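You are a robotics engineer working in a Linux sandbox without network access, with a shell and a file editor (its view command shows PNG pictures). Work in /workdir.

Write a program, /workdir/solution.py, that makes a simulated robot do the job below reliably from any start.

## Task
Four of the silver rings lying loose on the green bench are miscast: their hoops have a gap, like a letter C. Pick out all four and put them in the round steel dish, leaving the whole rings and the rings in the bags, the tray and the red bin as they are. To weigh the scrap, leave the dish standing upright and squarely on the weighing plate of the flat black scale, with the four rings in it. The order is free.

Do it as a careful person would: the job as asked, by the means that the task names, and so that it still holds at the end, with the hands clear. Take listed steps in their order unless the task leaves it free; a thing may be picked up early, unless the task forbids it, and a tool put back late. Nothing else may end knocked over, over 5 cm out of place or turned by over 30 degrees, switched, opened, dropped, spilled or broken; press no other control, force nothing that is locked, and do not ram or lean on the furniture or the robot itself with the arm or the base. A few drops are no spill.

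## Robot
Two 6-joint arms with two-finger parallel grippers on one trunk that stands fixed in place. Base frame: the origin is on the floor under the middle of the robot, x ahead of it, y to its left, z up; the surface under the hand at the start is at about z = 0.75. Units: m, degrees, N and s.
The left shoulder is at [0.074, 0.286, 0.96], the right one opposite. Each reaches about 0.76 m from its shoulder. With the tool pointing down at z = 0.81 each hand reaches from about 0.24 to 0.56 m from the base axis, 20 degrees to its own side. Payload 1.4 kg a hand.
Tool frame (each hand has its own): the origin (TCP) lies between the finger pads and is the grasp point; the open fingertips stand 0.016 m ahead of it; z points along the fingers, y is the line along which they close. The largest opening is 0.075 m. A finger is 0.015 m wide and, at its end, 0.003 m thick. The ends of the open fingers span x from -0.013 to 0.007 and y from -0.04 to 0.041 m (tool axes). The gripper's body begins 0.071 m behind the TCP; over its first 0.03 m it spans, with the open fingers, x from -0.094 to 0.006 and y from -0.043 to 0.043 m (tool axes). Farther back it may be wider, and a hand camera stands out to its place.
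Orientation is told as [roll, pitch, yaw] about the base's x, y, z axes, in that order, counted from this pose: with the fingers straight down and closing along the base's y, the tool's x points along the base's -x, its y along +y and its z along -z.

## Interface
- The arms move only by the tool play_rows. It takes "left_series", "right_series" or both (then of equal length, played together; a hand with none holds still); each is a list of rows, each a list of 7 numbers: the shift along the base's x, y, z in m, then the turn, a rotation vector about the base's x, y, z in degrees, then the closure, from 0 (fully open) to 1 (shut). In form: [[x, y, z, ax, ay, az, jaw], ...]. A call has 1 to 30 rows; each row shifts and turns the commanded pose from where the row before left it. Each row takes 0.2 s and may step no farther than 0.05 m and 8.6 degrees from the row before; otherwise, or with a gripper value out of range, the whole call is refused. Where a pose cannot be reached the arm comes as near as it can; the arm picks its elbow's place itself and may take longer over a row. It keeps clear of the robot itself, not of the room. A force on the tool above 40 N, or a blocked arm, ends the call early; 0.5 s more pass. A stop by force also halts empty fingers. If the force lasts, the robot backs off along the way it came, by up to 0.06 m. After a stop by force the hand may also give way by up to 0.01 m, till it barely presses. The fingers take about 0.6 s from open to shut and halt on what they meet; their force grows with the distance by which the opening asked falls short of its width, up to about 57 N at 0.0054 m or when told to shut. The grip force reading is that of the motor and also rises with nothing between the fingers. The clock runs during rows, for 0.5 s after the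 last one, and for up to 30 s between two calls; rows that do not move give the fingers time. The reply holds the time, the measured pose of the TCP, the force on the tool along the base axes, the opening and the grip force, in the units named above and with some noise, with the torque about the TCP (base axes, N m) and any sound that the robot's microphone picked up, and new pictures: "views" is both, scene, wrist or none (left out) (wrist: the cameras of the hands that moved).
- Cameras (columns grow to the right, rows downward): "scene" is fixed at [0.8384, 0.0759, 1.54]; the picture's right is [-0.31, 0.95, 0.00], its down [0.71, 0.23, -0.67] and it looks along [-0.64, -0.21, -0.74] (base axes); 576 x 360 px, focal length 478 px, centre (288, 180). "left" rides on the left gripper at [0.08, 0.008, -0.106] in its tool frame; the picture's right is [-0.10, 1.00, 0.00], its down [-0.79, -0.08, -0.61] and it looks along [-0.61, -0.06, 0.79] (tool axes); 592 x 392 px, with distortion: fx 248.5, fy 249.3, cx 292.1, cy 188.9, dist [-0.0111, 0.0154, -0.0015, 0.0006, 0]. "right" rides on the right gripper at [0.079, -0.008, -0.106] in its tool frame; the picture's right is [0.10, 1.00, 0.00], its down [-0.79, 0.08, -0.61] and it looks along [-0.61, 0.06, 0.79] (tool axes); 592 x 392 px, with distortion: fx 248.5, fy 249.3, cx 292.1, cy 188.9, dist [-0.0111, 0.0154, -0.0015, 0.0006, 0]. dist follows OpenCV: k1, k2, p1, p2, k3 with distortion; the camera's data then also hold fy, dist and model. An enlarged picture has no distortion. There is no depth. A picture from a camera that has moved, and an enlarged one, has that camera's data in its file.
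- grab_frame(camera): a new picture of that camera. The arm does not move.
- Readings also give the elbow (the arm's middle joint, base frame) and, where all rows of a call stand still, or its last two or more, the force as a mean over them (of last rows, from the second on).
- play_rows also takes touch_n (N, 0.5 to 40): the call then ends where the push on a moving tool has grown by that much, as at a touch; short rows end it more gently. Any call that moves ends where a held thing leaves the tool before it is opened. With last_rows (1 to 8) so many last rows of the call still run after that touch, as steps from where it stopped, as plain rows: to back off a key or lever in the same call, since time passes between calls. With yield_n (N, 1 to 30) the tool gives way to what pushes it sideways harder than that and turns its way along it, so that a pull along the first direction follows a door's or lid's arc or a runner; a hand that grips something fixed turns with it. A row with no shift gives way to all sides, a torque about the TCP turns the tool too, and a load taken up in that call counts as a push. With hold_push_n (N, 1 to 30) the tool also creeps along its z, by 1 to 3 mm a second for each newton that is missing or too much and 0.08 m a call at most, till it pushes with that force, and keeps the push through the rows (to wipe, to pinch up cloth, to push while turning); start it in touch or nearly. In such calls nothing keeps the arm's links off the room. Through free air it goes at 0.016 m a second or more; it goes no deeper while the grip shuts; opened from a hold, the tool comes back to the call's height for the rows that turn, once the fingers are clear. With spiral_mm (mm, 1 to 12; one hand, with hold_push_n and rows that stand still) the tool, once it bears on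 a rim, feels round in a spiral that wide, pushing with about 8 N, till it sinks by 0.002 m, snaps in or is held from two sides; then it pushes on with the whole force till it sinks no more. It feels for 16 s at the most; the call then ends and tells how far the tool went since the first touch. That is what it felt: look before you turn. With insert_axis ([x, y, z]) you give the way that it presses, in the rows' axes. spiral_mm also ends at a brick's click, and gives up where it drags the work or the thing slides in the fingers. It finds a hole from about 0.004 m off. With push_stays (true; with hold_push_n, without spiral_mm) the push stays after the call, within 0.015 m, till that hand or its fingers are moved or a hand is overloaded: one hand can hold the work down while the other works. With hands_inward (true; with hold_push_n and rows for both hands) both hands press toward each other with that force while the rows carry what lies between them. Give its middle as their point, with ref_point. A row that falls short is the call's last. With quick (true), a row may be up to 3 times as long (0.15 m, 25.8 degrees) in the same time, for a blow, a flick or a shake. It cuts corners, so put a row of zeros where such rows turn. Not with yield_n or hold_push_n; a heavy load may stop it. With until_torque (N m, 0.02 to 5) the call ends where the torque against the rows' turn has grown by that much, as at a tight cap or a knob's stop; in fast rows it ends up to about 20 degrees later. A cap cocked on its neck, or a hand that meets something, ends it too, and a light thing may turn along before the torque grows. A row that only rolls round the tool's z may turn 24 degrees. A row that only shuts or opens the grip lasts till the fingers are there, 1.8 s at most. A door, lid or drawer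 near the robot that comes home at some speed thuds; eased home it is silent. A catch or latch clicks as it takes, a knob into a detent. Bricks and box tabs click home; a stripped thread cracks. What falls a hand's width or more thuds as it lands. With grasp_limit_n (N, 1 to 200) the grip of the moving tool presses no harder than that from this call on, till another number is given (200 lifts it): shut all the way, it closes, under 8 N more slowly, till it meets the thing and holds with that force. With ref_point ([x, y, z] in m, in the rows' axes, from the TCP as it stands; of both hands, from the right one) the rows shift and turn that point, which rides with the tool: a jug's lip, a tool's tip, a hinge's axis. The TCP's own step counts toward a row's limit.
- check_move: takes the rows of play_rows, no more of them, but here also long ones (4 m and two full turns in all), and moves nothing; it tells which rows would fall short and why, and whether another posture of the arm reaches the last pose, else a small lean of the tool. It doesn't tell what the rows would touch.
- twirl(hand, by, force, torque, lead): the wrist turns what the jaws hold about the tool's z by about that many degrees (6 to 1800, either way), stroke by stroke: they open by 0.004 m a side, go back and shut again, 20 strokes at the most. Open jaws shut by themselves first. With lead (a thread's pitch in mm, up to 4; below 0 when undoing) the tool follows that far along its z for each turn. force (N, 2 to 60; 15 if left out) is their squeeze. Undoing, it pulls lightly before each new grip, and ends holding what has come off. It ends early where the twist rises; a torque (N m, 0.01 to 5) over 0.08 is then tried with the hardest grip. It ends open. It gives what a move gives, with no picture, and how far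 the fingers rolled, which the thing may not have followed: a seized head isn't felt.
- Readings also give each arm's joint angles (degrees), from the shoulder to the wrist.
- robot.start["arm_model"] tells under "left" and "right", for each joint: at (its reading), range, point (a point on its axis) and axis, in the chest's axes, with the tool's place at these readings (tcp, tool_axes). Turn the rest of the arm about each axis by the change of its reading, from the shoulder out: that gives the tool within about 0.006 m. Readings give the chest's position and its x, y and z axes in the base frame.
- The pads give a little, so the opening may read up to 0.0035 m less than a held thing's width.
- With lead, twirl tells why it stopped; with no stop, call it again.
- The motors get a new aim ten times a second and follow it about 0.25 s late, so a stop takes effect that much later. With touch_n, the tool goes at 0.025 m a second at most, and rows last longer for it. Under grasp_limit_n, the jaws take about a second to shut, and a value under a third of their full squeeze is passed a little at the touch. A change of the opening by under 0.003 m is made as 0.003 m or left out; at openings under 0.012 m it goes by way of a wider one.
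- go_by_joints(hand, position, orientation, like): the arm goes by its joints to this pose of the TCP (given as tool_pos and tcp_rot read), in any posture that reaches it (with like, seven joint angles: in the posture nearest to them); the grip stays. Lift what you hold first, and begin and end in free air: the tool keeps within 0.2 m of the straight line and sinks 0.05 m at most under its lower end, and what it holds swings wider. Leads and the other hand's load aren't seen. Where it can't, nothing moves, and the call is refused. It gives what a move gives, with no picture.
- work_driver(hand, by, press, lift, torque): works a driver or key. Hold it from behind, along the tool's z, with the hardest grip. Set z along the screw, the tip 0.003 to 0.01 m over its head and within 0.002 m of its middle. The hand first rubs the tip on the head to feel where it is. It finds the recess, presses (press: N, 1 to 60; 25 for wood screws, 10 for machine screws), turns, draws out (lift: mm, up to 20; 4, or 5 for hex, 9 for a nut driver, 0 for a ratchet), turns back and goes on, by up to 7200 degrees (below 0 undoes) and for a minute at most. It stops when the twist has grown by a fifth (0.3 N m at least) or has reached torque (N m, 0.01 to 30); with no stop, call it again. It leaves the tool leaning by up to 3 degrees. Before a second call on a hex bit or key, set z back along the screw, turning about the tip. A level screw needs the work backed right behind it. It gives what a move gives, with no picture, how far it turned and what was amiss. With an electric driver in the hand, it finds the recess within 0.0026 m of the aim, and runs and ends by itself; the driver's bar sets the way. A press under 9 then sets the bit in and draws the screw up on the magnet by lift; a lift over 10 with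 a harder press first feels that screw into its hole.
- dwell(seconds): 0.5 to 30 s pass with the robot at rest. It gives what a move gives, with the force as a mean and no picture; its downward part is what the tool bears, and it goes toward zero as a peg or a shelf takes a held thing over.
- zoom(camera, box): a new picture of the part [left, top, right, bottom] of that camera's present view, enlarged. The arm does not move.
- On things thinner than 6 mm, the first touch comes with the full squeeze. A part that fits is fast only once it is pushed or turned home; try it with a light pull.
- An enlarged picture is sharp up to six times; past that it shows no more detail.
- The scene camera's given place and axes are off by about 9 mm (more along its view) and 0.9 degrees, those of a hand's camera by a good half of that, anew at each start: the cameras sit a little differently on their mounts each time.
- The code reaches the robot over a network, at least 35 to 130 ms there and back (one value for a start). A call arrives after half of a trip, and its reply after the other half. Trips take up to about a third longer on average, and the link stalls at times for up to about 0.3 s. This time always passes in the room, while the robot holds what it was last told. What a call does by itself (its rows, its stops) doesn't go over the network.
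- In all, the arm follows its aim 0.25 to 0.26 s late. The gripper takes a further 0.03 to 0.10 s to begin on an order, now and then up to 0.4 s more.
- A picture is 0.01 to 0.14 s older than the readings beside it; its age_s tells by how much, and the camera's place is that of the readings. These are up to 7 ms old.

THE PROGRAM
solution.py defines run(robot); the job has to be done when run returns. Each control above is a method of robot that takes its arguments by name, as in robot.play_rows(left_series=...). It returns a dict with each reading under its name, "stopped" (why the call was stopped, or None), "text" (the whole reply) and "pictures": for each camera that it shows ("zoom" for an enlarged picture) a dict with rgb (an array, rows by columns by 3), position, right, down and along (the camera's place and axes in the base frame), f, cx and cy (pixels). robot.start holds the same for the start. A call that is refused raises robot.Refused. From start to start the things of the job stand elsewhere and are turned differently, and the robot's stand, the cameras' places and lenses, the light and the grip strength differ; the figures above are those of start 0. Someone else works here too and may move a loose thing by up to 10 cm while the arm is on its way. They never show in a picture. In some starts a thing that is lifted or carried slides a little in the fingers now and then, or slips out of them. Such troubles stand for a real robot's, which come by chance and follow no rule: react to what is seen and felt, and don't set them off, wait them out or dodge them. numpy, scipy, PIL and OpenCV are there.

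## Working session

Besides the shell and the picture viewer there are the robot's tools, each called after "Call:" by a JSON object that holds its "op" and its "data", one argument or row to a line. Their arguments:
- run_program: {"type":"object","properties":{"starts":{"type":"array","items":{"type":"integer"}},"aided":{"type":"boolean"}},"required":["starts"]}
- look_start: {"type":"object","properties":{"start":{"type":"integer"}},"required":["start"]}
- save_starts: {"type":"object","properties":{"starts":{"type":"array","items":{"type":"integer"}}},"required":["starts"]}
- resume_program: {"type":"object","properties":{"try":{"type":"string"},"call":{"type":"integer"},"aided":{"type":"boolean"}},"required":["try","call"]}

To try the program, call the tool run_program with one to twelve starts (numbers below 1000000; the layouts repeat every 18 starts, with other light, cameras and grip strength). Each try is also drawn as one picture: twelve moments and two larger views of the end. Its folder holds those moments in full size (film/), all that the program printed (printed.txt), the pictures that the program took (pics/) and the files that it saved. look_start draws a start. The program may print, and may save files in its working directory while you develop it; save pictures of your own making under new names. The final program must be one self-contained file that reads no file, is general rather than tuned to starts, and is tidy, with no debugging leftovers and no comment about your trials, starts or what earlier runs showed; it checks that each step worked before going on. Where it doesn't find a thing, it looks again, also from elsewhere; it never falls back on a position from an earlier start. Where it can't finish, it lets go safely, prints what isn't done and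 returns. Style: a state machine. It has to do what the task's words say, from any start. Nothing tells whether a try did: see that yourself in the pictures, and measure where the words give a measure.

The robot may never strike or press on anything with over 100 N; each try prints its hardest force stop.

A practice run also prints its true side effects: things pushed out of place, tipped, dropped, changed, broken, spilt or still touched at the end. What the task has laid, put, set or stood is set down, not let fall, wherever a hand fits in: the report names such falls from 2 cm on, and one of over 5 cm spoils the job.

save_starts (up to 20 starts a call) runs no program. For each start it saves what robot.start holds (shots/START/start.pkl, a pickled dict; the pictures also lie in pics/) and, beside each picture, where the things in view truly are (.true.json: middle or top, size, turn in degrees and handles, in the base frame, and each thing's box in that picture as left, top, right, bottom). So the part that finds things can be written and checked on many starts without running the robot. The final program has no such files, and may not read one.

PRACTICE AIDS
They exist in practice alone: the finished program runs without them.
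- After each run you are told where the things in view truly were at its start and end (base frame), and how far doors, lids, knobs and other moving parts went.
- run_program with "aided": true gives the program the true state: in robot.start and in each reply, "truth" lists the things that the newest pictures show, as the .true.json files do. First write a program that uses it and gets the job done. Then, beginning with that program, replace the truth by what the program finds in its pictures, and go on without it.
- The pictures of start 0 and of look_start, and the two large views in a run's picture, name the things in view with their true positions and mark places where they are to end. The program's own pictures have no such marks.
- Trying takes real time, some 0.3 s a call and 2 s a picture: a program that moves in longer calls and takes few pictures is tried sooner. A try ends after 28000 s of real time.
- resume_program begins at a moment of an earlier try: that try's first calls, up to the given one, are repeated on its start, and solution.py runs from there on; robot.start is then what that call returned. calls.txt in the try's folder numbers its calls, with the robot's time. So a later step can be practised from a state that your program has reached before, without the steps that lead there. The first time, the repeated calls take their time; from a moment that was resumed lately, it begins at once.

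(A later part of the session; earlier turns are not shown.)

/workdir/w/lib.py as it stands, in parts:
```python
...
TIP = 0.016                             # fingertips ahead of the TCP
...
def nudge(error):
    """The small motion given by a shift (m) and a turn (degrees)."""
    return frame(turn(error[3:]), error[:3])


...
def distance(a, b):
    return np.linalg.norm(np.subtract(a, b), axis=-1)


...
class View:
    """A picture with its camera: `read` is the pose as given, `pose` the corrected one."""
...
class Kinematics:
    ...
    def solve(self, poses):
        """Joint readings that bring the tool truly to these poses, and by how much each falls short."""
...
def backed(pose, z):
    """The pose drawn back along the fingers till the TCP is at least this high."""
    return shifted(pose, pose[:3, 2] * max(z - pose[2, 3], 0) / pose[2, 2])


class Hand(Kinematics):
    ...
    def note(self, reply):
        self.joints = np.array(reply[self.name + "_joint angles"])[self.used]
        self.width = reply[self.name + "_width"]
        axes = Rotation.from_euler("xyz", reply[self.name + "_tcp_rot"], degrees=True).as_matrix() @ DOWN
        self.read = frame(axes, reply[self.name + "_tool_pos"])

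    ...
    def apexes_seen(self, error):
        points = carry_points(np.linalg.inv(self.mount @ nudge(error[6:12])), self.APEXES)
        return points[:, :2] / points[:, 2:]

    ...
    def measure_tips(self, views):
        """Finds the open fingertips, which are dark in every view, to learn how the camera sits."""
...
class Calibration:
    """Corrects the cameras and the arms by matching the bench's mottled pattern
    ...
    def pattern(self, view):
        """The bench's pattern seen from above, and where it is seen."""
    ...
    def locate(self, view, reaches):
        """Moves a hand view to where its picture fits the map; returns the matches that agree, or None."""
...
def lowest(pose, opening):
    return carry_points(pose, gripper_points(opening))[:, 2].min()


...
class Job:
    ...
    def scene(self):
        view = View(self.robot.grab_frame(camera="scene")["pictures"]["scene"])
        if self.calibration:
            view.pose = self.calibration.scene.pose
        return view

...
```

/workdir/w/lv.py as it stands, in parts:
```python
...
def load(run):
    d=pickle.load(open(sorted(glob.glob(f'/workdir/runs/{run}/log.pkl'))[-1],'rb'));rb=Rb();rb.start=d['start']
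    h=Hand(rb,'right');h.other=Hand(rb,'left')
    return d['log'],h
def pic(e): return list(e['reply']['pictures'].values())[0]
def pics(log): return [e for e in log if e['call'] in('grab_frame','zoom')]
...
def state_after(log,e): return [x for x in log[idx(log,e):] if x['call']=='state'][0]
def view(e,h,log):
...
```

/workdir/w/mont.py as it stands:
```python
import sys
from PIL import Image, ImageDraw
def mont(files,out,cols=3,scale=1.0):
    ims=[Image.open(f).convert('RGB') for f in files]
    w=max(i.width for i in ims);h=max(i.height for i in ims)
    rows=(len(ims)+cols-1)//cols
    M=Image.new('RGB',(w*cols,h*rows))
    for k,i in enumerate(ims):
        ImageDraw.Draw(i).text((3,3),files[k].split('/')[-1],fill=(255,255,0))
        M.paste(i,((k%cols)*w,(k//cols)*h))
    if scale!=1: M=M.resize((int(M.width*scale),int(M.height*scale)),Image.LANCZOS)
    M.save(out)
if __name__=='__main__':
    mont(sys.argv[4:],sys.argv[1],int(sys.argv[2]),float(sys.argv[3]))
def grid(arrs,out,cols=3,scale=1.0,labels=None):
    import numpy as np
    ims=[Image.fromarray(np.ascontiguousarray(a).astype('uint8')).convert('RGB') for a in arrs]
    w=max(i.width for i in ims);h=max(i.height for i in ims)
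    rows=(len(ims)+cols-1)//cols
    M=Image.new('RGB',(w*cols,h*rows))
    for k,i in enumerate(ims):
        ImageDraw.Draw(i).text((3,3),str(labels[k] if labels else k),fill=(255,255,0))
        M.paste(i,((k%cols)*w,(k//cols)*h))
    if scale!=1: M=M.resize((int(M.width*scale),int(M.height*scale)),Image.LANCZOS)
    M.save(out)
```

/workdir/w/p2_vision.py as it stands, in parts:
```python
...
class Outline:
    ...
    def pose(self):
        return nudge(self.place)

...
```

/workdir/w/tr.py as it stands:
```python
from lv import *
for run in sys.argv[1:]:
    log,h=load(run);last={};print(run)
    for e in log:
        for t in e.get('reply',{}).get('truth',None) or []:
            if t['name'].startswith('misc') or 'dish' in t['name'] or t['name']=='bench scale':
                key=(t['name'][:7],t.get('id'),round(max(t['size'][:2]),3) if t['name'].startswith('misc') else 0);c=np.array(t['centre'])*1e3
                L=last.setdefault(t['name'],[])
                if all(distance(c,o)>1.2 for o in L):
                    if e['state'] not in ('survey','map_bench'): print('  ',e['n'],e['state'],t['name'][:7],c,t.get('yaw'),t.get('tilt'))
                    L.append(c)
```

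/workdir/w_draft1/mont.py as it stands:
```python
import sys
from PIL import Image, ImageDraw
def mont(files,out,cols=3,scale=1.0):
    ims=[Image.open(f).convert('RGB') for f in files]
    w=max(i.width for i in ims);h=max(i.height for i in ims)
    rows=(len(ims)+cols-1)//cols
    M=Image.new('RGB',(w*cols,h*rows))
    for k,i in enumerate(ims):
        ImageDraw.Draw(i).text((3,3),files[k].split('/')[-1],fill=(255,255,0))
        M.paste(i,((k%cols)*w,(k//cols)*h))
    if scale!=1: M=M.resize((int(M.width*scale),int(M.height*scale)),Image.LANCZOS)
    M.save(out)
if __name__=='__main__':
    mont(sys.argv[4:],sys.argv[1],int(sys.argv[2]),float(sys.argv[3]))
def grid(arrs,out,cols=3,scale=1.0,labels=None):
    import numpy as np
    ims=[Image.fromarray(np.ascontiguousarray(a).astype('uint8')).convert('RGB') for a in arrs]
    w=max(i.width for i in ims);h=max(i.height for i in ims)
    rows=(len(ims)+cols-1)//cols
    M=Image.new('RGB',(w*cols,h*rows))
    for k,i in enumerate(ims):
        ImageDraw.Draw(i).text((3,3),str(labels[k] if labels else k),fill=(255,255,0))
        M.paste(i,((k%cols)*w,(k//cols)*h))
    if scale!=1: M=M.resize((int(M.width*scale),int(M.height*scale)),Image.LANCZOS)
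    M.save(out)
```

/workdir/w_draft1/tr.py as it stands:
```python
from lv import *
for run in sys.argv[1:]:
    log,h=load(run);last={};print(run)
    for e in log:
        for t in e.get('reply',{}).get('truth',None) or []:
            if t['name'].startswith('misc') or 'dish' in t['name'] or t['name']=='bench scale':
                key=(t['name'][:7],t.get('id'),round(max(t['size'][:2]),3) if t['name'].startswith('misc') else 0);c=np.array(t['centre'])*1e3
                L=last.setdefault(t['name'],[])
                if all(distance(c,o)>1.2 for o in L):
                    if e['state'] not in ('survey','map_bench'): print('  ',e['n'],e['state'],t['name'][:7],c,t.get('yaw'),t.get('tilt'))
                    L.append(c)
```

Call:
{"op": "run_program", "data": {
  "starts": [41,21,27,31,33,34],
  "aided": true
}}

```text
start 41: the program ran to its end; ended at 178 s after 79 calls; force stops 0; side effects: none; picture: runs/009_start41/film.png
truly, at the start (base frame, m): miscast open ring middle [0.422, -0.219, 0.754], turned -60.0 degrees; steel weighing dish middle [0.513, -0.057, 0.771], turned 84.0 degrees; miscast open ring middle [0.274, -0.052, 0.754], turned -51.0 degrees; miscast open ring middle [0.298, 0.045, 0.754], turned 72.0 degrees; bench scale pan top [0.462, 0.13, 0.768], turned 90.0 degrees; slim ring middle [0.39, -0.249, 0.752], turned 90.0 degrees; bench scale middle [0.48, 0.13, 0.759], turned 90.0 degrees; bench scale tare button middle [0.566, 0.185, 0.769], slid to -0.0 (shut 0.0, open 0.002); faceted band ring middle [0.564, 0.261, 0.759], turned -20.0 degrees; faceted band ring middle [0.548, 0.309, 0.757], turned -83.0 degrees; faceted band ring middle [0.557, 0.302, 0.756], turned -31.0 degrees; faceted band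 ring middle [0.571, 0.297, 0.767], turned -58.0 degrees; faceted band ring middle [0.573, 0.291, 0.763], turned 12.0 degrees; faceted band ring middle [0.573, 0.305, 0.767], turned 132.0 degrees; faceted band ring middle [0.582, 0.28, 0.759], turned -42.0 degrees; faceted band ring middle [0.572, 0.295, 0.753], turned -19.0 degrees
truly, at the end (base frame, m): miscast open ring middle [0.422, -0.219, 0.754], turned -60.0 degrees; steel weighing dish middle [0.513, -0.057, 0.771], turned 84.0 degrees; miscast open ring middle [0.532, -0.027, 0.768], turned -61.0 degrees; miscast open ring middle [0.502, -0.08, 0.768], turned 88.0 degrees; miscast open ring middle [0.49, -0.043, 0.768], turned -79.0 degrees; bench scale pan top [0.462, 0.13, 0.768], turned 90.0 degrees; small signet ring middle [0.666, -0.087, 0.753], turned 46.0 degrees; faceted band ring middle [0.688, -0.048, 0.755], turned 141.0 degrees; domed ring middle [0.691, -0.067, 0.755], turned 47.0 degrees; slim ring middle [0.688, -0.029, 0.757], turned -55.0 degrees; faceted band ring middle [0.672, 0.015, 0.753], turned -10.0 degrees; slim ring middle [0.39, -0.249, 0.752], turned 90.0 degrees; domed ring middle [0.7, -0.049, 0.759], turned 74.0 degrees; small signet ring middle [0.696, -0.026, 0.759], turned 25.0 degrees; slim ring middle [0.692, -0.004, 0.752], turned -79.0 degrees; small signet ring middle [0.636, 0.076, 0.753], turned -45.0 degrees
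truly, parts that move: bench scale tare button slides from 0 (shut) to 2 (open) mm: -0 at the start, -0 to -0 on the way, -0 at the end; upper lamp arm turns from -35 (shut) to 25 (open) degrees: -0 at the start, -0 to -0 on the way, -0 at the end; lower lamp arm turns from -25 (shut) to 15 (open) degrees: -0 at the start, -0 to -0 on the way, -0 at the end
lay: a pose is out of reach
change_hands: a pose is out of reach
change_hands: a pose is out of reach
change_hands: a pose is out of reach
change_hands: a pose is out of reach
change_hands: a pose is out of reach
change_hands: a pose is out of reach
change_hands: a pose is out of reach
change_hands: a pose is out of reach
change_hands: a pose is out of reach
change_hands: a pose is out of reach
change_hands: a pose is out of reach
change_hands: a pose is out of reach
change_hands: a pose is out of reach
change_hands: a pose is out of reach
finish: a pose is out of reach
finish: a pose is out of reach
Not done: only 3 of the 4 miscast rings are seen in the dish.
Not done: the dish does not stand squarely on the weighing plate.
map sur R R ins app pin car LAY CHA CHA CHA CHA CHA CHA CHA CHA CHA CHA CHA CHA CHA CHA fin | 79 calls 178 s

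start 21: the program ran to its end; ended at 638 s after 280 calls; force stops 0; side effects: none; picture: runs/009_start21/film.png
truly, at the start (base frame, m): miscast open ring middle [0.316, -0.164, 0.754], turned 126.0 degrees; steel weighing dish middle [0.469, -0.205, 0.771], turned 150.0 degrees; miscast open ring middle [0.216, -0.044, 0.754], turned 92.0 degrees; miscast open ring middle [0.286, 0.108, 0.754], turned -84.0 degrees; miscast open ring middle [0.198, 0.006, 0.754], turned 108.0 degrees; bench scale pan top [0.412, 0.13, 0.768], turned 90.0 degrees; slim ring middle [0.34, -0.249, 0.752], turned 90.0 degrees; bench scale middle [0.43, 0.13, 0.759], turned 90.0 degrees; bench scale tare button middle [0.516, 0.185, 0.769], slid to -0.0 (shut 0.0, open 0.002); faceted band ring middle [0.514, 0.261, 0.759], turned -20.0 degrees; small signet ring middle [0.518, -0.383, 0.755], turned -38.0 degrees; slim ring middle [0.536, -0.369, 0.756], turned -109.0 degrees; small signet ring middle [0.548, -0.365, 0.753], turned 124.0 degrees; slim ring middle [0.506, -0.411, 0.752], turned 112.0 degrees; small signet ring middle [0.547, -0.373, 0.762], turned -27.0 degrees; faceted band ring middle [0.498, 0.309, 0.757], turned -83.0 degrees
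truly, at the end (base frame, m): miscast open ring middle [0.441, 0.135, 0.786], turned 145.0 degrees; steel weighing dish middle [0.409, 0.132, 0.789], turned -170.0 degrees; miscast open ring middle [0.392, 0.121, 0.786], turned 130.0 degrees; miscast open ring middle [0.426, 0.106, 0.786], turned 175.0 degrees; miscast open ring middle [0.391, 0.148, 0.786], turned 108.0 degrees; bench scale pan top [0.412, 0.13, 0.768], turned 90.0 degrees; slim ring middle [0.34, -0.249, 0.752], turned 90.0 degrees; inspection lamp cord middle [0.3, 0.546, 0.754]; ring sizing stick middle [0.44, 0.53, 0.851], turned 90.0 degrees; faceted band ring middle [0.498, 0.309, 0.757], turned -83.0 degrees; faceted band ring middle [0.508, 0.358, 0.761], turned 4.0 degrees; faceted band ring middle [0.501, 0.371, 0.753], turned 24.0 degrees; faceted band ring middle [0.507, 0.34, 0.759], turned -65.0 degrees; faceted band ring middle [0.504, 0.34, 0.753], turned -109.0 degrees; faceted band ring middle [0.507, 0.302, 0.756], turned -31.0 degrees; faceted band ring middle [0.515, 0.381, 0.759], turned -39.0 degrees
truly, parts that move: bench scale tare button slides from 0 (shut) to 2 (open) mm: -0 at the start, -0 to -0 on the way, -0 at the end
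pinch: the ring is not in the fingers
map sur R R ins app PIN rec sur ins R ins ins ins ins ins ins ins ins ins ins cou sur ins ins ins ins ins ins ins cou sur ins ins ins ins ins ins ins ins cou sur R cou siz gri shi set cou siz fin | 280 calls 638 s

start 27: the program ran to its end; ended at 265 s after 127 calls; force stops 0; side effects: none; picture: runs/009_start27/film.png
truly, at the start (base frame, m): miscast open ring middle [0.244, -0.016, 0.754], turned 155.0 degrees; steel weighing dish middle [0.526, -0.148, 0.771], turned -133.0 degrees; miscast open ring middle [0.336, -0.056, 0.754], turned 122.0 degrees; miscast open ring middle [0.284, -0.01, 0.754], turned 157.0 degrees; miscast open ring middle [0.288, 0.072, 0.754], turned 175.0 degrees; bench scale pan top [0.462, 0.18, 0.768], turned 90.0 degrees; slim ring middle [0.39, -0.199, 0.752], turned 90.0 degrees; bench scale middle [0.48, 0.18, 0.759], turned 90.0 degrees; small signet ring middle [0.568, -0.333, 0.755], turned -38.0 degrees; slim ring middle [0.556, -0.361, 0.752], turned 112.0 degrees; slim ring middle [0.586, -0.319, 0.756], turned -109.0 degrees; bench scale tare button middle [0.566, 0.235, 0.769], slid to -0.0 (shut 0.0, open 0.002); small signet ring middle [0.598, -0.315, 0.753], turned 124.0 degrees; small signet ring middle [0.597, -0.323, 0.762], turned -27.0 degrees; small signet ring middle [0.593, -0.341, 0.756], turned -161.0 degrees; small signet ring middle [0.584, -0.357, 0.763], turned -82.0 degrees
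truly, at the end (base frame, m): miscast open ring middle [0.438, 0.162, 0.786], turned 142.0 degrees; steel weighing dish middle [0.456, 0.181, 0.789], turned -99.0 degrees; miscast open ring middle [0.474, 0.158, 0.786], turned -158.0 degrees; miscast open ring middle [0.44, 0.203, 0.786], turned 143.0 degrees; miscast open ring middle [0.484, 0.203, 0.786], turned -152.0 degrees; bench scale pan top [0.462, 0.18, 0.768], turned 90.0 degrees; slim ring middle [0.39, -0.199, 0.752], turned 90.0 degrees; inspection lamp cord middle [0.35, 0.595, 0.754]; bench scale middle [0.48, 0.18, 0.759], turned 90.0 degrees; faceted band ring middle [0.549, 0.359, 0.757], turned -83.0 degrees; ring sizing stick middle [0.49, 0.58, 0.851], turned 90.0 degrees; domed ring middle [0.238, -0.674, 0.758], turned 90.0 degrees; faceted band ring middle [0.557, 0.39, 0.759], turned -65.0 degrees; faceted band ring middle [0.555, 0.39, 0.753], turned -109.0 degrees; faceted band ring middle [0.558, 0.407, 0.761], turned 4.0 degrees; faceted band ring middle [0.551, 0.421, 0.753], turned 24.0 degrees
truly, parts that move: bench scale tare button slides from 0 (shut) to 2 (open) mm: -0 at the start, -0 to -0 on the way, -0 at the end
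solution.py:1162: RuntimeWarning: invalid value encountered in arccos
  if name == 'pinch': extra = 'w %.1f lean %.0f rel %.0f' % (h.width * 1e3, np.degrees(np.arccos(-job.grasp[2, 2])), wrap(bearing(job.grasp[:2, 1]) - 90 - job.ring.yaw, 180))
map sur ins R R R R cou siz gri shi set cou siz fin | 127 calls 265 s

start 31: the program ran to its end; ended at 346 s after 165 calls; force stops 0; side effects: none; picture: runs/009_start31/film.png
truly, at the start (base frame, m): miscast open ring middle [0.359, -0.075, 0.754], turned 16.0 degrees; steel weighing dish middle [0.503, -0.063, 0.771], turned -179.0 degrees; miscast open ring middle [0.225, -0.078, 0.754], turned 63.0 degrees; miscast open ring middle [0.221, -0.03, 0.754], turned 45.0 degrees; miscast open ring middle [0.277, 0.027, 0.754], turned -45.0 degrees; bench scale pan top [0.412, 0.13, 0.768], turned 90.0 degrees; bench scale middle [0.43, 0.13, 0.759], turned 90.0 degrees; bench scale tare button middle [0.516, 0.185, 0.769], slid to -0.0 (shut 0.0, open 0.002); slim ring middle [0.34, -0.249, 0.752], turned 90.0 degrees; faceted band ring middle [0.514, 0.261, 0.759], turned -20.0 degrees; faceted band ring middle [0.498, 0.309, 0.757], turned -83.0 degrees; faceted band ring middle [0.521, 0.297, 0.767], turned -58.0 degrees; faceted band ring middle [0.507, 0.302, 0.756], turned -31.0 degrees; faceted band ring middle [0.523, 0.291, 0.763], turned 12.0 degrees; faceted band ring middle [0.523, 0.305, 0.767], turned 132.0 degrees; faceted band ring middle [0.532, 0.28, 0.759], turned -42.0 degrees
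truly, at the end (base frame, m): miscast open ring middle [0.439, 0.135, 0.786], turned -44.0 degrees; steel weighing dish middle [0.411, 0.126, 0.789], turned -160.0 degrees; miscast open ring middle [0.416, 0.101, 0.786], turned 126.0 degrees; miscast open ring middle [0.388, 0.115, 0.786], turned -22.0 degrees; miscast open ring middle [0.404, 0.149, 0.786], turned -46.0 degrees; bench scale pan top [0.412, 0.13, 0.768], turned 90.0 degrees; inspection lamp plug middle [0.187, 0.57, 0.812], turned 90.0 degrees; slim ring middle [0.34, -0.249, 0.752], turned 90.0 degrees; inspection lamp cord middle [0.3, 0.546, 0.754]; ring sizing stick middle [0.44, 0.53, 0.851], turned 90.0 degrees; faceted band ring middle [0.498, 0.309, 0.757], turned -83.0 degrees; faceted band ring middle [0.508, 0.358, 0.761], turned 4.0 degrees; faceted band ring middle [0.501, 0.371, 0.753], turned 24.0 degrees; faceted band ring middle [0.507, 0.34, 0.759], turned -65.0 degrees; faceted band ring middle [0.504, 0.34, 0.753], turned -109.0 degrees; faceted band ring middle [0.515, 0.381, 0.759], turned -39.0 degrees
truly, parts that move: bench scale tare button slides from 0 (shut) to 2 (open) mm: -0 at the start, -0 to -0 on the way, -0 at the end
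map sur R R R ins R cou siz gri shi set cou siz gri shi set cou siz fin | 165 calls 346 s

start 33: the program ran to its end; ended at 291 s after 122 calls; force stops 0; side effects: none; picture: runs/009_start33/film.png
truly, at the start (base frame, m): miscast open ring middle [0.394, -0.152, 0.754], turned -34.0 degrees; steel weighing dish middle [0.528, -0.163, 0.771], turned -88.0 degrees; miscast open ring middle [0.301, -0.1, 0.754], turned -137.0 degrees; miscast open ring middle [0.373, 0.103, 0.754], turned 28.0 degrees; miscast open ring middle [0.288, -0.062, 0.754], turned -64.0 degrees; bench scale pan top [0.512, 0.13, 0.768], turned 90.0 degrees; slim ring middle [0.44, -0.249, 0.752], turned 90.0 degrees; bench scale middle [0.53, 0.13, 0.759], turned 90.0 degrees; small signet ring middle [0.618, -0.383, 0.755], turned -38.0 degrees; slim ring middle [0.606, -0.411, 0.752], turned 112.0 degrees; slim ring middle [0.636, -0.369, 0.756], turned -109.0 degrees; small signet ring middle [0.648, -0.365, 0.753], turned 124.0 degrees; small signet ring middle [0.647, -0.373, 0.762], turned -27.0 degrees; small signet ring middle [0.643, -0.391, 0.756], turned -161.0 degrees; small signet ring middle [0.634, -0.407, 0.763], turned -82.0 degrees; small signet ring middle [0.633, -0.412, 0.76], turned -111.0 degrees
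truly, at the end (base frame, m): miscast open ring middle [0.528, 0.148, 0.786], turned -48.0 degrees; steel weighing dish middle [0.51, 0.128, 0.789], turned -63.0 degrees; miscast open ring middle [0.533, 0.11, 0.786], turned -80.0 degrees; miscast open ring middle [0.482, 0.138, 0.786], turned -15.0 degrees; miscast open ring middle [0.493, 0.101, 0.786], turned -43.0 degrees; bench scale pan top [0.512, 0.13, 0.768], turned 90.0 degrees; inspection lamp plug middle [0.287, 0.57, 0.812], turned 90.0 degrees; slim ring middle [0.44, -0.249, 0.752], turned 90.0 degrees; inspection lamp cord middle [0.4, 0.545, 0.754]; ring sizing stick middle [0.54, 0.53, 0.851], turned 90.0 degrees; slim ring middle [0.606, -0.411, 0.752], turned 112.0 degrees; domed ring middle [0.288, -0.724, 0.758], turned 90.0 degrees; faceted band ring middle [0.599, 0.309, 0.757], turned -83.0 degrees; faceted band ring middle [0.601, 0.371, 0.753], turned 24.0 degrees; faceted band ring middle [0.608, 0.357, 0.761], turned 4.0 degrees; small signet ring middle [0.608, -0.453, 0.753], turned 109.0 degrees
truly, parts that move: bench scale tare button slides from 0 (shut) to 2 (open) mm: -0 at the start, -0 to -0 on the way, -0 at the end; lower lamp arm turns from -25 (shut) to 15 (open) degrees: -0 at the start, -0 to -0 on the way, -0 at the end; upper lamp arm turns from -35 (shut) to 25 (open) degrees: -0 at the start, -0 to -0 on the way, -0 at the end
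map sur R R R R cou siz gri shi set cou siz fin | 122 calls 291 s

start 34: the program ran to its end; ended at 270 s after 125 calls; force stops 0; side effects: none; picture: runs/009_start34/film.png
truly, at the start (base frame, m): miscast open ring middle [0.389, -0.016, 0.754], turned -98.0 degrees; steel weighing dish middle [0.53, -0.063, 0.771], turned 155.0 degrees; miscast open ring middle [0.208, 0.051, 0.754], turned -16.0 degrees; miscast open ring middle [0.319, -0.038, 0.754], turned 145.0 degrees; miscast open ring middle [0.325, 0.096, 0.754], turned -4.0 degrees; bench scale pan top [0.462, 0.18, 0.768], turned 90.0 degrees; slim ring middle [0.39, -0.199, 0.752], turned 90.0 degrees; bench scale middle [0.48, 0.18, 0.759], turned 90.0 degrees; bench scale tare button middle [0.566, 0.235, 0.769], slid to -0.0 (shut 0.0, open 0.002); faceted band ring middle [0.564, 0.311, 0.759], turned -20.0 degrees; small signet ring middle [0.568, -0.333, 0.755], turned -38.0 degrees; small signet ring middle [0.636, 0.126, 0.753], turned -45.0 degrees; slim ring middle [0.586, -0.319, 0.756], turned -109.0 degrees; faceted band ring middle [0.548, 0.359, 0.757], turned -83.0 degrees; faceted band ring middle [0.571, 0.347, 0.767], turned -58.0 degrees; faceted band ring middle [0.557, 0.352, 0.756], turned -31.0 degrees
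truly, at the end (base frame, m): miscast open ring middle [0.476, 0.153, 0.786], turned -41.0 degrees; steel weighing dish middle [0.461, 0.178, 0.789], turned 177.0 degrees; miscast open ring middle [0.434, 0.168, 0.786], turned -38.0 degrees; miscast open ring middle [0.455, 0.209, 0.786], turned 142.0 degrees; miscast open ring middle [0.488, 0.191, 0.786], turned -40.0 degrees; bench scale pan top [0.462, 0.18, 0.768], turned 90.0 degrees; inspection lamp plug middle [0.237, 0.62, 0.812], turned 90.0 degrees; slim ring middle [0.39, -0.199, 0.752], turned 90.0 degrees; inspection lamp cord middle [0.35, 0.596, 0.754]; bench scale middle [0.48, 0.18, 0.759], turned 90.0 degrees; domed ring middle [0.238, -0.674, 0.758], turned 90.0 degrees; faceted band ring middle [0.548, 0.359, 0.757], turned -83.0 degrees; ring sizing stick middle [0.49, 0.58, 0.851], turned 90.0 degrees; slim ring middle [0.556, -0.361, 0.752], turned 112.0 degrees; small signet ring middle [0.558, -0.403, 0.753], turned 109.0 degrees; faceted band ring middle [0.557, 0.39, 0.759], turned -65.0 degrees
truly, parts that move: bench scale tare button slides from 0 (shut) to 2 (open) mm: -0 at the start, -0 to -0 on the way, -0 at the end
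map sur R R R R cou siz gri shi set cou siz fin | 125 calls 270 s
```

```bash
cd /workdir/w; cat ../runs/009_start21/notes.txt | grep -v ' lay \| carry' | cut -c1-210 | awk 'NR>7' | grep -v 'inspect \[ *[56]'; python3 tr.py 009_start21 | head -20; echo; tail -12 ../runs/009_start31/notes.txt; python3 lv.py 009_start41 moves 72 80
```

```text
   ! 41 approach None ["right hand out of reach, approached as far as the arm can: row 25 (row 25: the arm would meet the robot's body; short by 0.02 m and 0.0 degrees)"]
44 106s approach [229.8 -39.4] y92 r9.3 f0.43 [49 92 -2] True
51 121s pinch w 19.6 lean 0 rel -0
63 144s inspect [298.3 116.6] y275 r10.8 f0.41 [47 97 -1] True
66 150s approach [298.9 116.6] y276 r10.9 f0.41 [48 96 -3] True
74 pinch RAISED the ring is not in the fingers
79 173s recover 
95 213s survey dish [ 483.2 -199.7] 1.00 scale [442.7 137.3] 0.4 0.99 spots [[314, 118], [328, -157], [353, -238], [456, 229], [507, 60], [552, 66], [598, 81], [618, 106]] mount [-2.4 -4.1 -6.5]
99 226s inspect [317.7 116.9] y207 r10.9 f0.38 [ 49  97 101] False
103 235s inspect [ 329.1 -160.5] y126 r9.4 f0.40 [47 94  5] True
106 243s approach [ 329.8 -158.6] y126 r9.3 f0.41 [48 93  0] True
112 257s pinch w 19.0 lean 0 rel -0
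121 274s inspect [ 351.9 -245.9] y277 r8.5 f0.37 [ 44  76 102] False
124 281s inspect [444.9 226.8] y88 r-0.7 f0.20 [ 49  51 109] False
143 313s count dish [ 484.  -199.7  792. ] 0.88 scores [83 75 73 45]
159 356s survey dish [ 483.4 -201. ] 1.00 scale [442.9 136. ] 0.2 0.99 spots [[318, 112], [353, -245], [598, 79], [618, 103]] mount [-1.4 -3.7 -7.1]
163 370s inspect [318.6 116.5] y206 r10.8 f0.37 [ 49  97 102] False
167 379s inspect [ 354.1 -246.9] y13 r8.4 f0.36 [45 76 98] False
176 397s count dish [ 483.8 -200.7  792. ] 0.86 scores [83 76 75 48]
192 440s survey dish [ 483.5 -200.8] 0.97 scale [442.6 135.5] 0.3 0.98 spots [[318, 112], [351, -242], [518, 59], [596, 79]] mount [-1.2 -3.5 -7.5]
196 453s inspect [319.  115.3] y207 r10.9 f0.38 [ 49  97 105] False
199 459s inspect [ 354.7 -247.7] y62 r8.9 f0.35 [ 48  73 101] False
211 478s count dish [ 483.7 -201.   792. ] 0.84 scores [84 75 75 38]
225 516s survey dish [ 483.1 -201. ] 1.00 scale [442.7 135.4] 0.1 1.00 spots [[318, 111], [354, -246], [528, 266]] mount [-1.  -3.  -8.1]
228 526s inspect [318.  114.9] y207 r10.9 f0.40 [49 95  0] True
232 541s approach [320.4 114.7] y203 r10.6 f0.37 [ 48  90 107] False
242 559s pinch w 22.4 lean 9 rel -26
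252 577s count dish [ 483.6 -199.2  792. ] 0.84 scores [83 82 74 72 47]
254 582s size_up off [  58.1 -334.4  -18. ] dish 0.84 scale 0.64
262 599s grip_dish w 2.4 dish [ 484.5 -200.8  792. ] 0.60
269 614s shift_dish 
273 623s set_down 
276 625s count dish [421.8 139.5 810. ] 0.86 scores [86 84 80 80 39]
278 629s size_up off [-3.4  3.7  0. ] dish 0.79 scale 0.50
280 638s finish 
009_start21
   30 pinch miscast [192.   4. 754.] 90.0 15
   31 pinch miscast [196.   2. 805.] 90.0 15
   32 carry miscast [ 459. -166.  803.] 68.0 9
   34 lay miscast [ 465. -175.  787.] 68.0 9
   35 lay miscast [ 465. -176.  774.] 68.0 9
   36 lay miscast [ 466. -181.  768.] 69.0 15
   50 pinch miscast [221. -42. 755.] 112.0 17
   51 pinch miscast [220. -44. 810.] 112.0 17
   52 carry miscast [ 446. -206.  811.] 94.0 17
   54 lay miscast [ 449. -206.  793.] 93.0 17
   55 lay miscast [ 445. -206.  789.] 93.0 16
   56 lay miscast [ 447. -204.  788.] 93.0 17
   57 lay miscast [ 448. -202.  778.] 93.0 17
   58 lay miscast [ 449. -202.  768.] 90.0 14
   74 pinch miscast [304. 108. 754.] -153.0 12
   111 pinch miscast [ 315. -164.  755.] 126.0 13
   112 pinch miscast [ 316. -163.  805.] 126.0 13
   113 carry miscast [ 486. -220.  807.] 106.0 16
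   115 lay miscast [ 488. -220.  788.] 106.0 16

115 252s size_up off [  91.7 -192.1  -18. ] dish 0.87 scale 0.80
122 267s grip_dish w 5.0 dish [508.7 -59.3 792. ] 0.59
127 278s shift_dish 
131 288s set_down 
134 291s count dish [414.2 126.8 810. ] 0.71 scores [86 84 84 81 25]
136 294s size_up off [-1.6 -6.1  0. ] dish 0.72 scale 0.74
147 313s grip_dish w 4.5 dish [414.3 126.5 810. ] 0.68
154 322s shift_dish 
158 331s set_down 
161 334s count dish [415.2 128.6 810. ] 0.69 scores [87 86 84 80 27]
163 337s size_up off [-0.4 -3.9  0. ] dish 0.69 scale 0.79
165 346s finish 
72 pinch 9 pos [296.3  41.1 811.6] low 795.6 q-c [ 0.1  0.5  1.  -0.5 -0.  -0.1] F [ 0.   0.7 -1.8] w 21.8 g 17 
73 pinch 2 pos [296.3  44.5 817.3] low 801.3 q-c [-0.2  0.4  0.7 -0.1  0.1 -0.3] F [ 3.2  3.9 -0.4] w 21.8 g 17 
74 carry 24 pos [502.7 -80.8 818.9] low 802.8 q-c [-0.1  0.1 -1.4  1.  -0.1 -0.1] F [-6.8 -4.   0.5] w 21.8 g 17 
76 lay 9 pos [500.6 -79.9 797.9] low 781.8 q-c [-0.   1.1 -1.5  1.2  0.2 -0.3] F [ 5.4  3.6 -0.4] w 21.8 g 17 
77 lay 3 pos [500.8 -81.9 796. ] low 780.0 q-c [ 0.   1.6 -2.5  1.9  0.2  0.1] F [ 0.4  0.9 -0.6] w 21.8 g 17 
78 lay 9 pos [499.8 -80.6 784.1] low 768.1 q-c [-0.1  0.3 -2.   1.4  0.  -0.3] F [-1.9 -1.  -0.2] w 21.8 g 17 
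79 lay 3 pos [499.9 -80.3 784.1] low 768.0 q-c [-0.1  0.3 -1.9  1.4  0.1 -0.3] F [-0.6 -0.3  2. ] w 33.9 g 0 
```

```bash
cd /workdir/w; python3 lv.py 009_start21 moves 39 75 | cut -c1-150; python3 lv.py 009_start21 '[66,99,163,196,228,232]' 3; head -7 ../runs/009_start21/notes.txt | cut -c1-200
```

```text
41 approach 28 pos [225.7 -39.9 823. ] low 806.9 q-c [ 0.3 -4.6 -2.1  5.6  0.2  0.4] F [1.4 0.6 1.6] w 36.0 g 0 
42 approach 5 pos [226.  -43.  789.1] low 773.0 q-c [ 0.4 -0.   0.3 -0.4  0.3  0.5] F [ 0.1 -0.1  2. ] w 36.0 g 0 
45 pinch 4 pos [227.5 -41.8 779.4] low 763.3 q-c [ 0.4  0.1  0.7 -0.4  0.2  0.6] F [-1.2 -1.4  1.8] w 36.0 g 0 
46 pinch 3 pos [228.7 -41.4 783.5] low 767.4 q-c [ 0.5  1.3  0.5 -0.4  0.2  0.4] F [ 2.3  4.4 -2.7] w 36.0 g 0 
47 pinch 7 pos [229.2 -41.6 768. ] low 751.9 q-c [ 0.4  0.2  0.1 -0.1  0.1  0. ] F [-0.7  0.   1.7] w 36.0 g 0 
48 pinch 3 pos [230.9 -39.7 768.5] low 752.4 q-c [ 0.3  1.4  0.4 -0.4  0.2  0.4] F [ 0.9  2.2 -1.8] w 36.0 g 0 
49 pinch 10 pos [230.3 -40.  759.6] low 743.5 q-c [ 0.2 -0.2  0.3 -0.5  0.3 -0.1] F [-0.1  0.8  3.7] w 36.0 g 0 
50 pinch 3 pos [230.2 -40.2 759.7] low 743.6 q-c [ 0.2 -0.2  0.2 -0.5  0.3  0. ] F [-0.9 -0.7  2.2] w 19.6 g 16 
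51 pinch 12 pos [229.4 -42.8 814.8] low 798.7 q-c [ 0.3  1.   1.3 -1.   0.4  0.3] F [-0.2 -0.2 -2.5] w 19.6 g 17 
52 carry 23 pos [ 455.9 -205.1  816.7] low 800.6 q-c [ 0.1 -0.3  0.9 -0.7  0.2  0.1] F [-4.  -0.4 -0.5] w 19.6 g 17 
54 lay 6 pos [ 457.5 -202.   797.7] low 781.5 q-c [-0.2 -0.5  0.4 -0.6  0.5 -0.2] F [0.6 0.2 2. ] w 19.6 g 17 
55 lay 2 pos [ 454.1 -201.8  794. ] low 777.8 q-c [-0.4 -0.1  0.7 -0.4  0.7 -0.4] F [-4.3 -2.9 -0.5] w 19.6 g 17 
56 lay 3 pos [ 456.2 -199.6  793.6] low 777.6 q-c [-0.4  1.3  0.2 -0.2  0.7 -0.6] F [ 5.1  1.5 -0.7] w 19.6 g 17 
57 lay 6 pos [ 456.6 -198.1  783.8] low 767.7 q-c [-0.2 -0.3  0.2 -0.3  0.7 -0.5] F [ 0.4 -0.9  1.5] w 19.6 g 17 
58 lay 3 pos [ 455.3 -198.7  782. ] low 765.8 q-c [-0.2 -0.3  0.7 -0.7  0.7 -0.2] F [0.5 0.  2.1] w 31.6 g 0 
59 lay 8 pos [ 454.3 -199.4  842.2] low 826.2 q-c [-0.1  1.2  1.2 -1.   0.4 -0.1] F [ 0.6 -0.4 -2.8] w 31.6 g 0 
60 inspect 23 pos [262.  119.6 857.7] low 841.6 q-c [ 0.  -1.3  2.7 -1.9  0.5  0.3] F [-0.4 -2.2 -0.5] w 75.0 g 0 
61 inspect 4 pos [262.7 122.1 859.6] low 843.0 q-c [ 0.1  0.1 -0.3  0.4  0.1 -0.1] F [-2.4 -6.  -0.7] w 75.0 g 0 
64 approach 16 pos [292.7 124.5 798.7] low 782.0 q-c [ 0.4  0.4 -1.   0.6 -0.4  0.2] F [0.2 2.6 0.1] w 38.9 g 0 
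67 pinch 6 pos [293.3 119.6 780.5] low 763.6 q-c [ 0.4  0.  -0.6  0.4 -0.5  0.1] F [-0.5  2.   0.9] w 38.9 g 0 
68 pinch 4 pos [295.5 118.3 782. ] low 765.1 q-c [ 0.3  1.6 -0.9  0.7 -0.6 -0.5] F [ 1.1  3.8 -2.1] w 38.9 g 0 
69 pinch 2 pos [295.5 120.  783.5] low 766.8 q-c [ 0.2  1.8 -1.   0.7 -0.8 -0.4] F [ 2.6  4.6 -2. ] w 38.9 g 0 
70 pinch 6 pos [299.1 120.3 775.4] low 758.5 q-c [ 0.3  0.1 -1.7  1.2 -0.5  0.1] F [-0.2 -0.3  1.9] w 38.9 g 0 
71 pinch 2 pos [297.2 116.9 768.3] low 751.6 q-c [ 0.3 -0.1 -0.7  0.5 -0.2 -0.2] F [0.  0.7 1.3] w 38.9 g 0 
72 pinch 3 pos [297.9 117.1 769.9] low 753.2 q-c [ 0.4  0.1 -0.5  0.4 -0.1  0. ] F [ -5.6 -12.3   1.3] w 38.9 g 0 
73 pinch 8 pos [298.1 118.3 761.5] low 744.8 q-c [ 0.2  0.  -1.3  0.9 -0.1 -0.3] F [-1.1 -1.9  1.6] w 38.9 g 0 
74 pinch 3 pos [299.7 120.9 761.1] low 744.4 q-c [ 0.2  0.1 -1.4  0.2  0.  -0. ] F [-0.7 -1.9  1.2] w 0.0 g 0 
75 recover 3 pos [297.5 118.5 761.1] low 744.4 q-c [ 0.3  0.  -1.3  0.9 -0.1 -0. ] F [0.1 1.5 2.1] w 12.1 g 0 
3 8s map_bench 
18 46s survey dish [ 480.8 -191.8] 1.00 scale [439.9 144.2] 0.2 0.99 spots [[208, 19], [227, -32], [286, 122], [328, -148], [454, 233], [521, 276], [352, -236], [597, 88], [615, 118]] mount [-7.   0. 
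21 56s inspect [210.   14.3] y108 r8.3 f0.45 [48 95  5] True
   ! 22 approach None ["right hand out of reach, approached as far as the arm can: row 20 (row 20: the arm would meet the robot's body; short by 0.011 m and 0.0 degrees)"]
25 65s approach [213.1  13.6] y102 r7.2 f0.23 [ 49  76 102] False
31 78s pinch w 17.9 lean 9 rel 26
33 84s carry w 17.9 dish [ 484.  -200.8  792. ] 0.59
```

View /workdir/w/a.png

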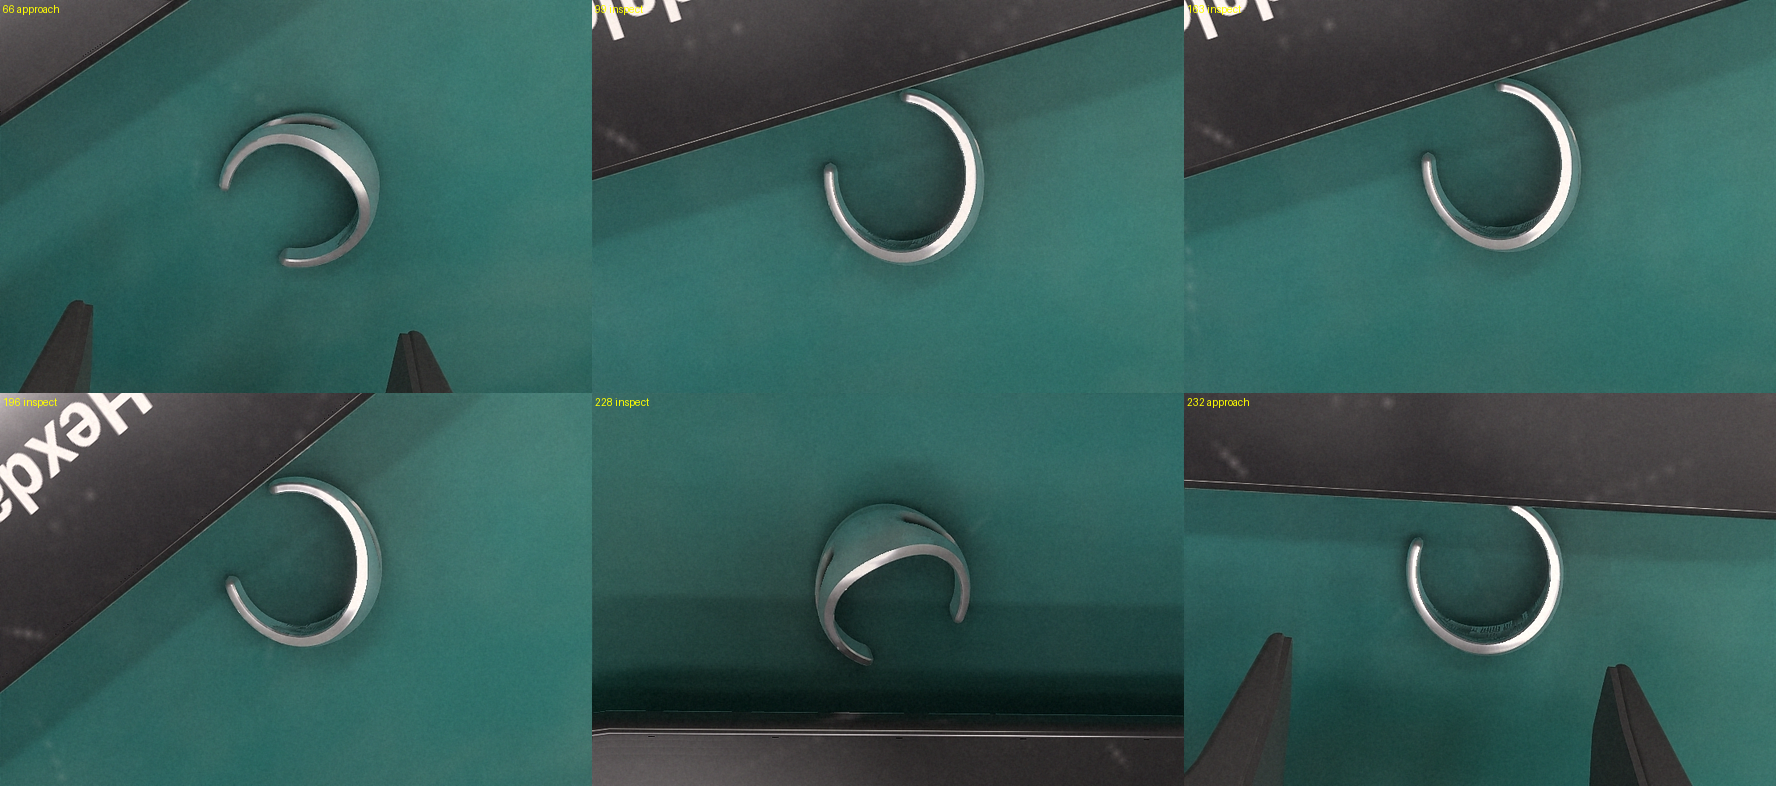

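```bash
cd /workdir/w; cat > t23.py <<'E'
from lv import *
for run in sys.argv[1:]:
    log,h=load(run);P=pics(log);cal=Calibration(View(pic(P[0])));print(run,end=' ')
    first=True
    for i,e in enumerate(log):
        if e['call']=='play_rows' and e['state']=='pinch' and 'grasp_limit_n' in e['kw']:
            k=h.other if e.get('hand')=='left' else h
            prev=[x for x in log[:i] if x['call']=='play_rows'];a,b=prev[-2],prev[-1];k.error=e['error']
            k.note(a['reply']);z0=lowest(k.pose,k.width);k.note(b['reply']);z1=lowest(k.pose,k.width)
            g=[x for x in log[:i] if x['call']=='grab_frame'][-1];v=view(g,h,log)
            cal.scene.pose=state_after(log,g)['scene'];cal.map=cal.pattern(cal.scene);m=v.pose.copy();k.error=e['error']
            pr=cal.locate(v,(8,));tip=np.linalg.inv(k.mount@nudge(k.error[6:12]))@[0,0,TIP,1]
            d=(v.pose@tip-m@tip)[:3]*1e3
            if first: print('mount',k.error[6:12]*[1e3,1e3,1e3,1,1,1],'scene z %.1f'%((cal.scene.pose[2,3]-cal.scene.read[2,3])*1e3));first=False
            print('    %d z0 %.1f went %.1f touch %.1f Fz %.1f loc'%(e['n'],z0*1e3-750,(z0-z1)*1e3,z1*1e3-750,b['reply'][k.name+'_ft_force'][2]),d,len(pr[0]) if pr else 0,'-> %.1f'%(z1*1e3-750+d[2]))
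E
python3 t23.py 008_start18 008_start22 008_start23 008_start25 009_start41 009_start21 009_start27 009_start31 009_start33 009_start34
python3 - <<'E'
import sys;sys.path.insert(0,'/workdir/w')
from lv import *
log,h=load('009_start41');e=[x for x in log if x.get('n')==79][0];h.error=e['error'];h.note(e['reply'])
print(h.joints,h.low,h.high);print(h.solve([h.pose,backed(h.pose,.82),backed(h.pose,.845)]))
E
```

```text
008_start18 mount [ 3.1 -0.3  2.4  0.  -1.1  0.4] scene z 13.9
    28 z0 2.0 went 1.1 touch 0.9 Fz 8.4 loc [-0.6 -0.9 -0.2] 34 -> 0.7
    45 z0 3.4 went 2.4 touch 1.0 Fz 5.7 loc [-0.7 -1.2 -1. ] 38 -> 0.0
    64 z0 3.3 went 3.8 touch -0.5 Fz 8.2 loc [-1.3  0.2  1. ] 30 -> 0.5
    84 z0 2.6 went 2.8 touch -0.2 Fz 6.5 loc [-0.6 -0.7 -0.1] 31 -> -0.3
008_start22 mount [ 5.1 -3.1  1.1  0.3 -0.1 -0.2] scene z -13.0
    35 z0 2.9 went 3.7 touch -0.8 Fz 5.4 loc [ 0.8 -0.7 -0.3] 49 -> -1.2
    56 z0 3.9 went 5.1 touch -1.2 Fz 8.1 loc [ 0.4 -1.1 -0.9] 44 -> -2.1
    75 z0 3.6 went 5.0 touch -1.4 Fz 6.7 loc [-0.5 -0.2 -0.2] 34 -> -1.6
    97 z0 3.1 went 4.7 touch -1.6 Fz 4.9 loc [ 0.5 -0.6 -0. ] 26 -> -1.6
008_start23 mount [ 0.4 -1.4 11.2 -0.5 -0.3 -0.5] scene z 10.7
    29 z0 2.9 went 2.4 touch 0.5 Fz 7.2 loc [-0.9 -1.1  0.3] 34 -> 0.8
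    48 z0 2.6 went 2.4 touch 0.2 Fz 4.8 loc [-0.9 -0.2  0.1] 18 -> 0.3
    71 z0 3.3 went 2.9 touch 0.4 Fz 6.2 loc [-0.9  0.1  0.3] 37 -> 0.8
    175 z0 2.6 went 4.5 touch -2.0 Fz 6.7 loc [-0.6  0.5 -0.3] 40 -> -2.2
008_start25 mount [ 4.3 -2.5  2.4 -0.4  0.3  0.3] scene z -0.7
    32 z0 3.2 went 3.5 touch -0.4 Fz 4.5 loc [-0.7  1.  -0. ] 20 -> -0.4
    56 z0 2.9 went 4.5 touch -1.5 Fz 3.5 loc [-0.8 -0.9  0.1] 24 -> -1.5
    81 z0 2.5 went 4.3 touch -1.8 Fz 5.2 loc [-1.7 -0.1  0.8] 39 -> -1.0
    100 z0 3.2 went 4.1 touch -0.9 Fz 4.5 loc [-2.7  0.8 -0.3] 30 -> -1.2
009_start41 mount [ 0.1 -5.   7.4 -0.3  0.3  0.3] scene z -7.9
    30 z0 3.6 went 1.4 touch 2.2 Fz 6.0 loc [-0.6  0.5 -1.1] 26 -> 1.1
    51 z0 2.7 went 2.4 touch 0.3 Fz 6.5 loc [-0.5 -0.9  0.3] 37 -> 0.6
    71 z0 3.7 went 4.3 touch -0.6 Fz 3.0 loc [-0.7  0.3 -0. ] 21 -> -0.6
009_start21 mount [-11.7  -0.1  -6.9  -0.1   2.9  -4.6] scene z -11.3
    30 z0 2.4 went 6.6 touch -4.2 Fz 4.7 loc [-2.6 -0.4  1.3] 15 -> -2.9
    50 z0 2.4 went 8.9 touch -6.5 Fz 3.7 loc [-1.1 -0.3 -0.1] 25 -> -6.6
    74 z0 3.2 went 8.5 touch -5.2 Fz 1.6 loc [-0.5  1.  -0.7] 46 -> -6.0
    111 z0 2.7 went 4.1 touch -1.4 Fz 6.8 loc [-0.7 -0.8  0.1] 63 -> -1.2
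    240 z0 3.9 went 6.7 touch -2.9 Fz 4.6 loc [-1.7  0.7  0.1] 48 -> -2.8
009_start27 mount [-1.3  4.5  6.8  0.3 -0.6  0.2] scene z 9.7
    31 z0 3.7 went 4.4 touch -0.7 Fz 5.4 loc [-1.4 -0.7  0.6] 44 -> -0.1
    49 z0 2.3 went 4.0 touch -1.7 Fz 5.5 loc [-1.  -0.8  0.4] 44 -> -1.3
    69 z0 2.4 went 4.9 touch -2.5 Fz 2.6 loc [-1.2  0.3  0.8] 40 -> -1.7
    87 z0 4.2 went 6.2 touch -2.0 Fz 4.1 loc [-0.6 -1.   0.3] 63 -> -1.7
009_start31 mount [ 0.8  0.  -3.4 -0.3 -0.3  0.1] scene z 10.5
    28 z0 2.5 went 2.8 touch -0.3 Fz 6.6 loc [-2.1 -0.7  2.4] 15 -> 2.0
    49 z0 3.3 went 6.0 touch -2.7 Fz 5.6 loc [-2.1 -2.4  2.5] 22 -> -0.2
    72 z0 3.1 went 4.8 touch -1.7 Fz 3.9 loc [-0.8 -0.1  0.4] 34 -> -1.3
    100 z0 3.3 went 4.8 touch -1.5 Fz 4.3 loc [-0.4 -0.9  0.8] 45 -> -0.7
009_start33 mount [ 5.8 -2.6  0.5  0.7 -0.9 -0.4] scene z 9.5
    29 z0 2.6 went 4.9 touch -2.3 Fz 5.3 loc [-0.6 -1.3  2. ] 20 -> -0.3
    47 z0 3.2 went 4.8 touch -1.5 Fz 7.2 loc [-1.4 -1.1  0.4] 23 -> -1.1
    67 z0 3.4 went 5.6 touch -2.2 Fz 3.5 loc [-1.7  1.6  0.5] 47 -> -1.8
    86 z0 2.6 went 6.1 touch -3.5 Fz 4.1 loc [-1.1  0.1  0.7] 52 -> -2.8
009_start34 mount [-2.5 -3.5  3.4 -0.3 -0.   0.4] scene z 16.2
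    28 z0 3.5 went 2.3 touch 1.2 Fz 6.2 loc [-1.3 -0.3  0.8] 41 -> 2.1
    46 z0 2.9 went 2.8 touch 0.0 Fz 5.4 loc [-1.2 -1.3  0.8] 47 -> 0.8
    63 z0 2.2 went 1.4 touch 0.8 Fz 4.3 loc [-0.4  0.5  0.2] 29 -> 1.0
    86 z0 2.6 went 2.0 touch 0.5 Fz 4.0 loc [-0.3 -0.3  0.9] 23 -> 1.5
[ 30.8  68.   43.6  68.1  89.7 -58.1] [-145.  -85.   36.  -85.    5. -115.] [170. 115. 172.  85. 175. 115.]
(array([[ 30.8,  67.9,  43.7,  68. ,  89.7, -58. ],
       [ 30.8,  66.5,  38.2,  74.9,  89.7, -58.1],
       [ 30.7,  66.5,  36. ,  80.6,  89.7, -58.1]]), array([0., 0., 0.]))
```

```bash
cd /workdir/w; cat > t24.py <<'E'
from lv import *
from PIL import Image
ims=[]
for run in sys.argv[1:]:
    log,h=load(run);V=[View(pic(e)) for e in pics(log) if e['state']=='survey' and e['kw']['camera']=='right'][:6]
    h.measure_tips(V);px=h.apex_rays*V[0].focal+V[0].centre;nom=h.apexes_seen(np.zeros(12))*V[0].focal+V[0].centre
    print(run,(px-nom).ravel(),'sep %.1f'%(distance(*px)-distance(*nom)))
    g=np.sort([v.rgb[...,1] for v in V],axis=0)[-2];row=[]
    for (u,v),p in zip(np.round(nom).astype(int),px):
        w=cv2.resize(np.repeat(g[v-22:v+26,u-24:u+25,None],3,2),None,fx=4,fy=4,interpolation=cv2.INTER_NEAREST).astype(np.uint8)
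        cv2.circle(w,(int((p[0]-u+24.5)*4),int((p[1]-v+22.5)*4)),2,(255,0,0),-1);row.append(w)
    ims.append(np.concatenate(row,1))
while len(ims)%4: ims.append(ims[0]*0)
Image.fromarray(np.concatenate([np.concatenate(ims[i:i+4],1) for i in range(0,len(ims),4)])).save('a.png')
E
python3 t24.py 009_start21 008_start18 008_start22 008_start23 008_start25 009_start41 009_start27 009_start31 009_start33 009_start34
```

```text
009_start21 [-21.2 -11.7   4.5   7. ] sep 28.0
008_start18 [-4.4  0.7  0.9 -0.2] sep 5.2
008_start22 [-13.6   6.2  -7.1   6.6] sep 6.5
008_start23 [-7.2 -3.3  6.7 -1. ] sep 14.1
008_start25 [-12.8   2.5  -5.6   2.1] sep 7.1
009_start41 [-5.9  6.8  3.1  6.5] sep 8.9
009_start27 [-0.5 -8.6 10.6 -8.5] sep 11.1
009_start31 [-0.3 -0.7 -1.1 -1.1] sep -0.8
009_start33 [-8.   6.9 -4.9  7.7] sep 3.2
009_start34 [2.2 4.9 7.5 4.1] sep 5.2
```

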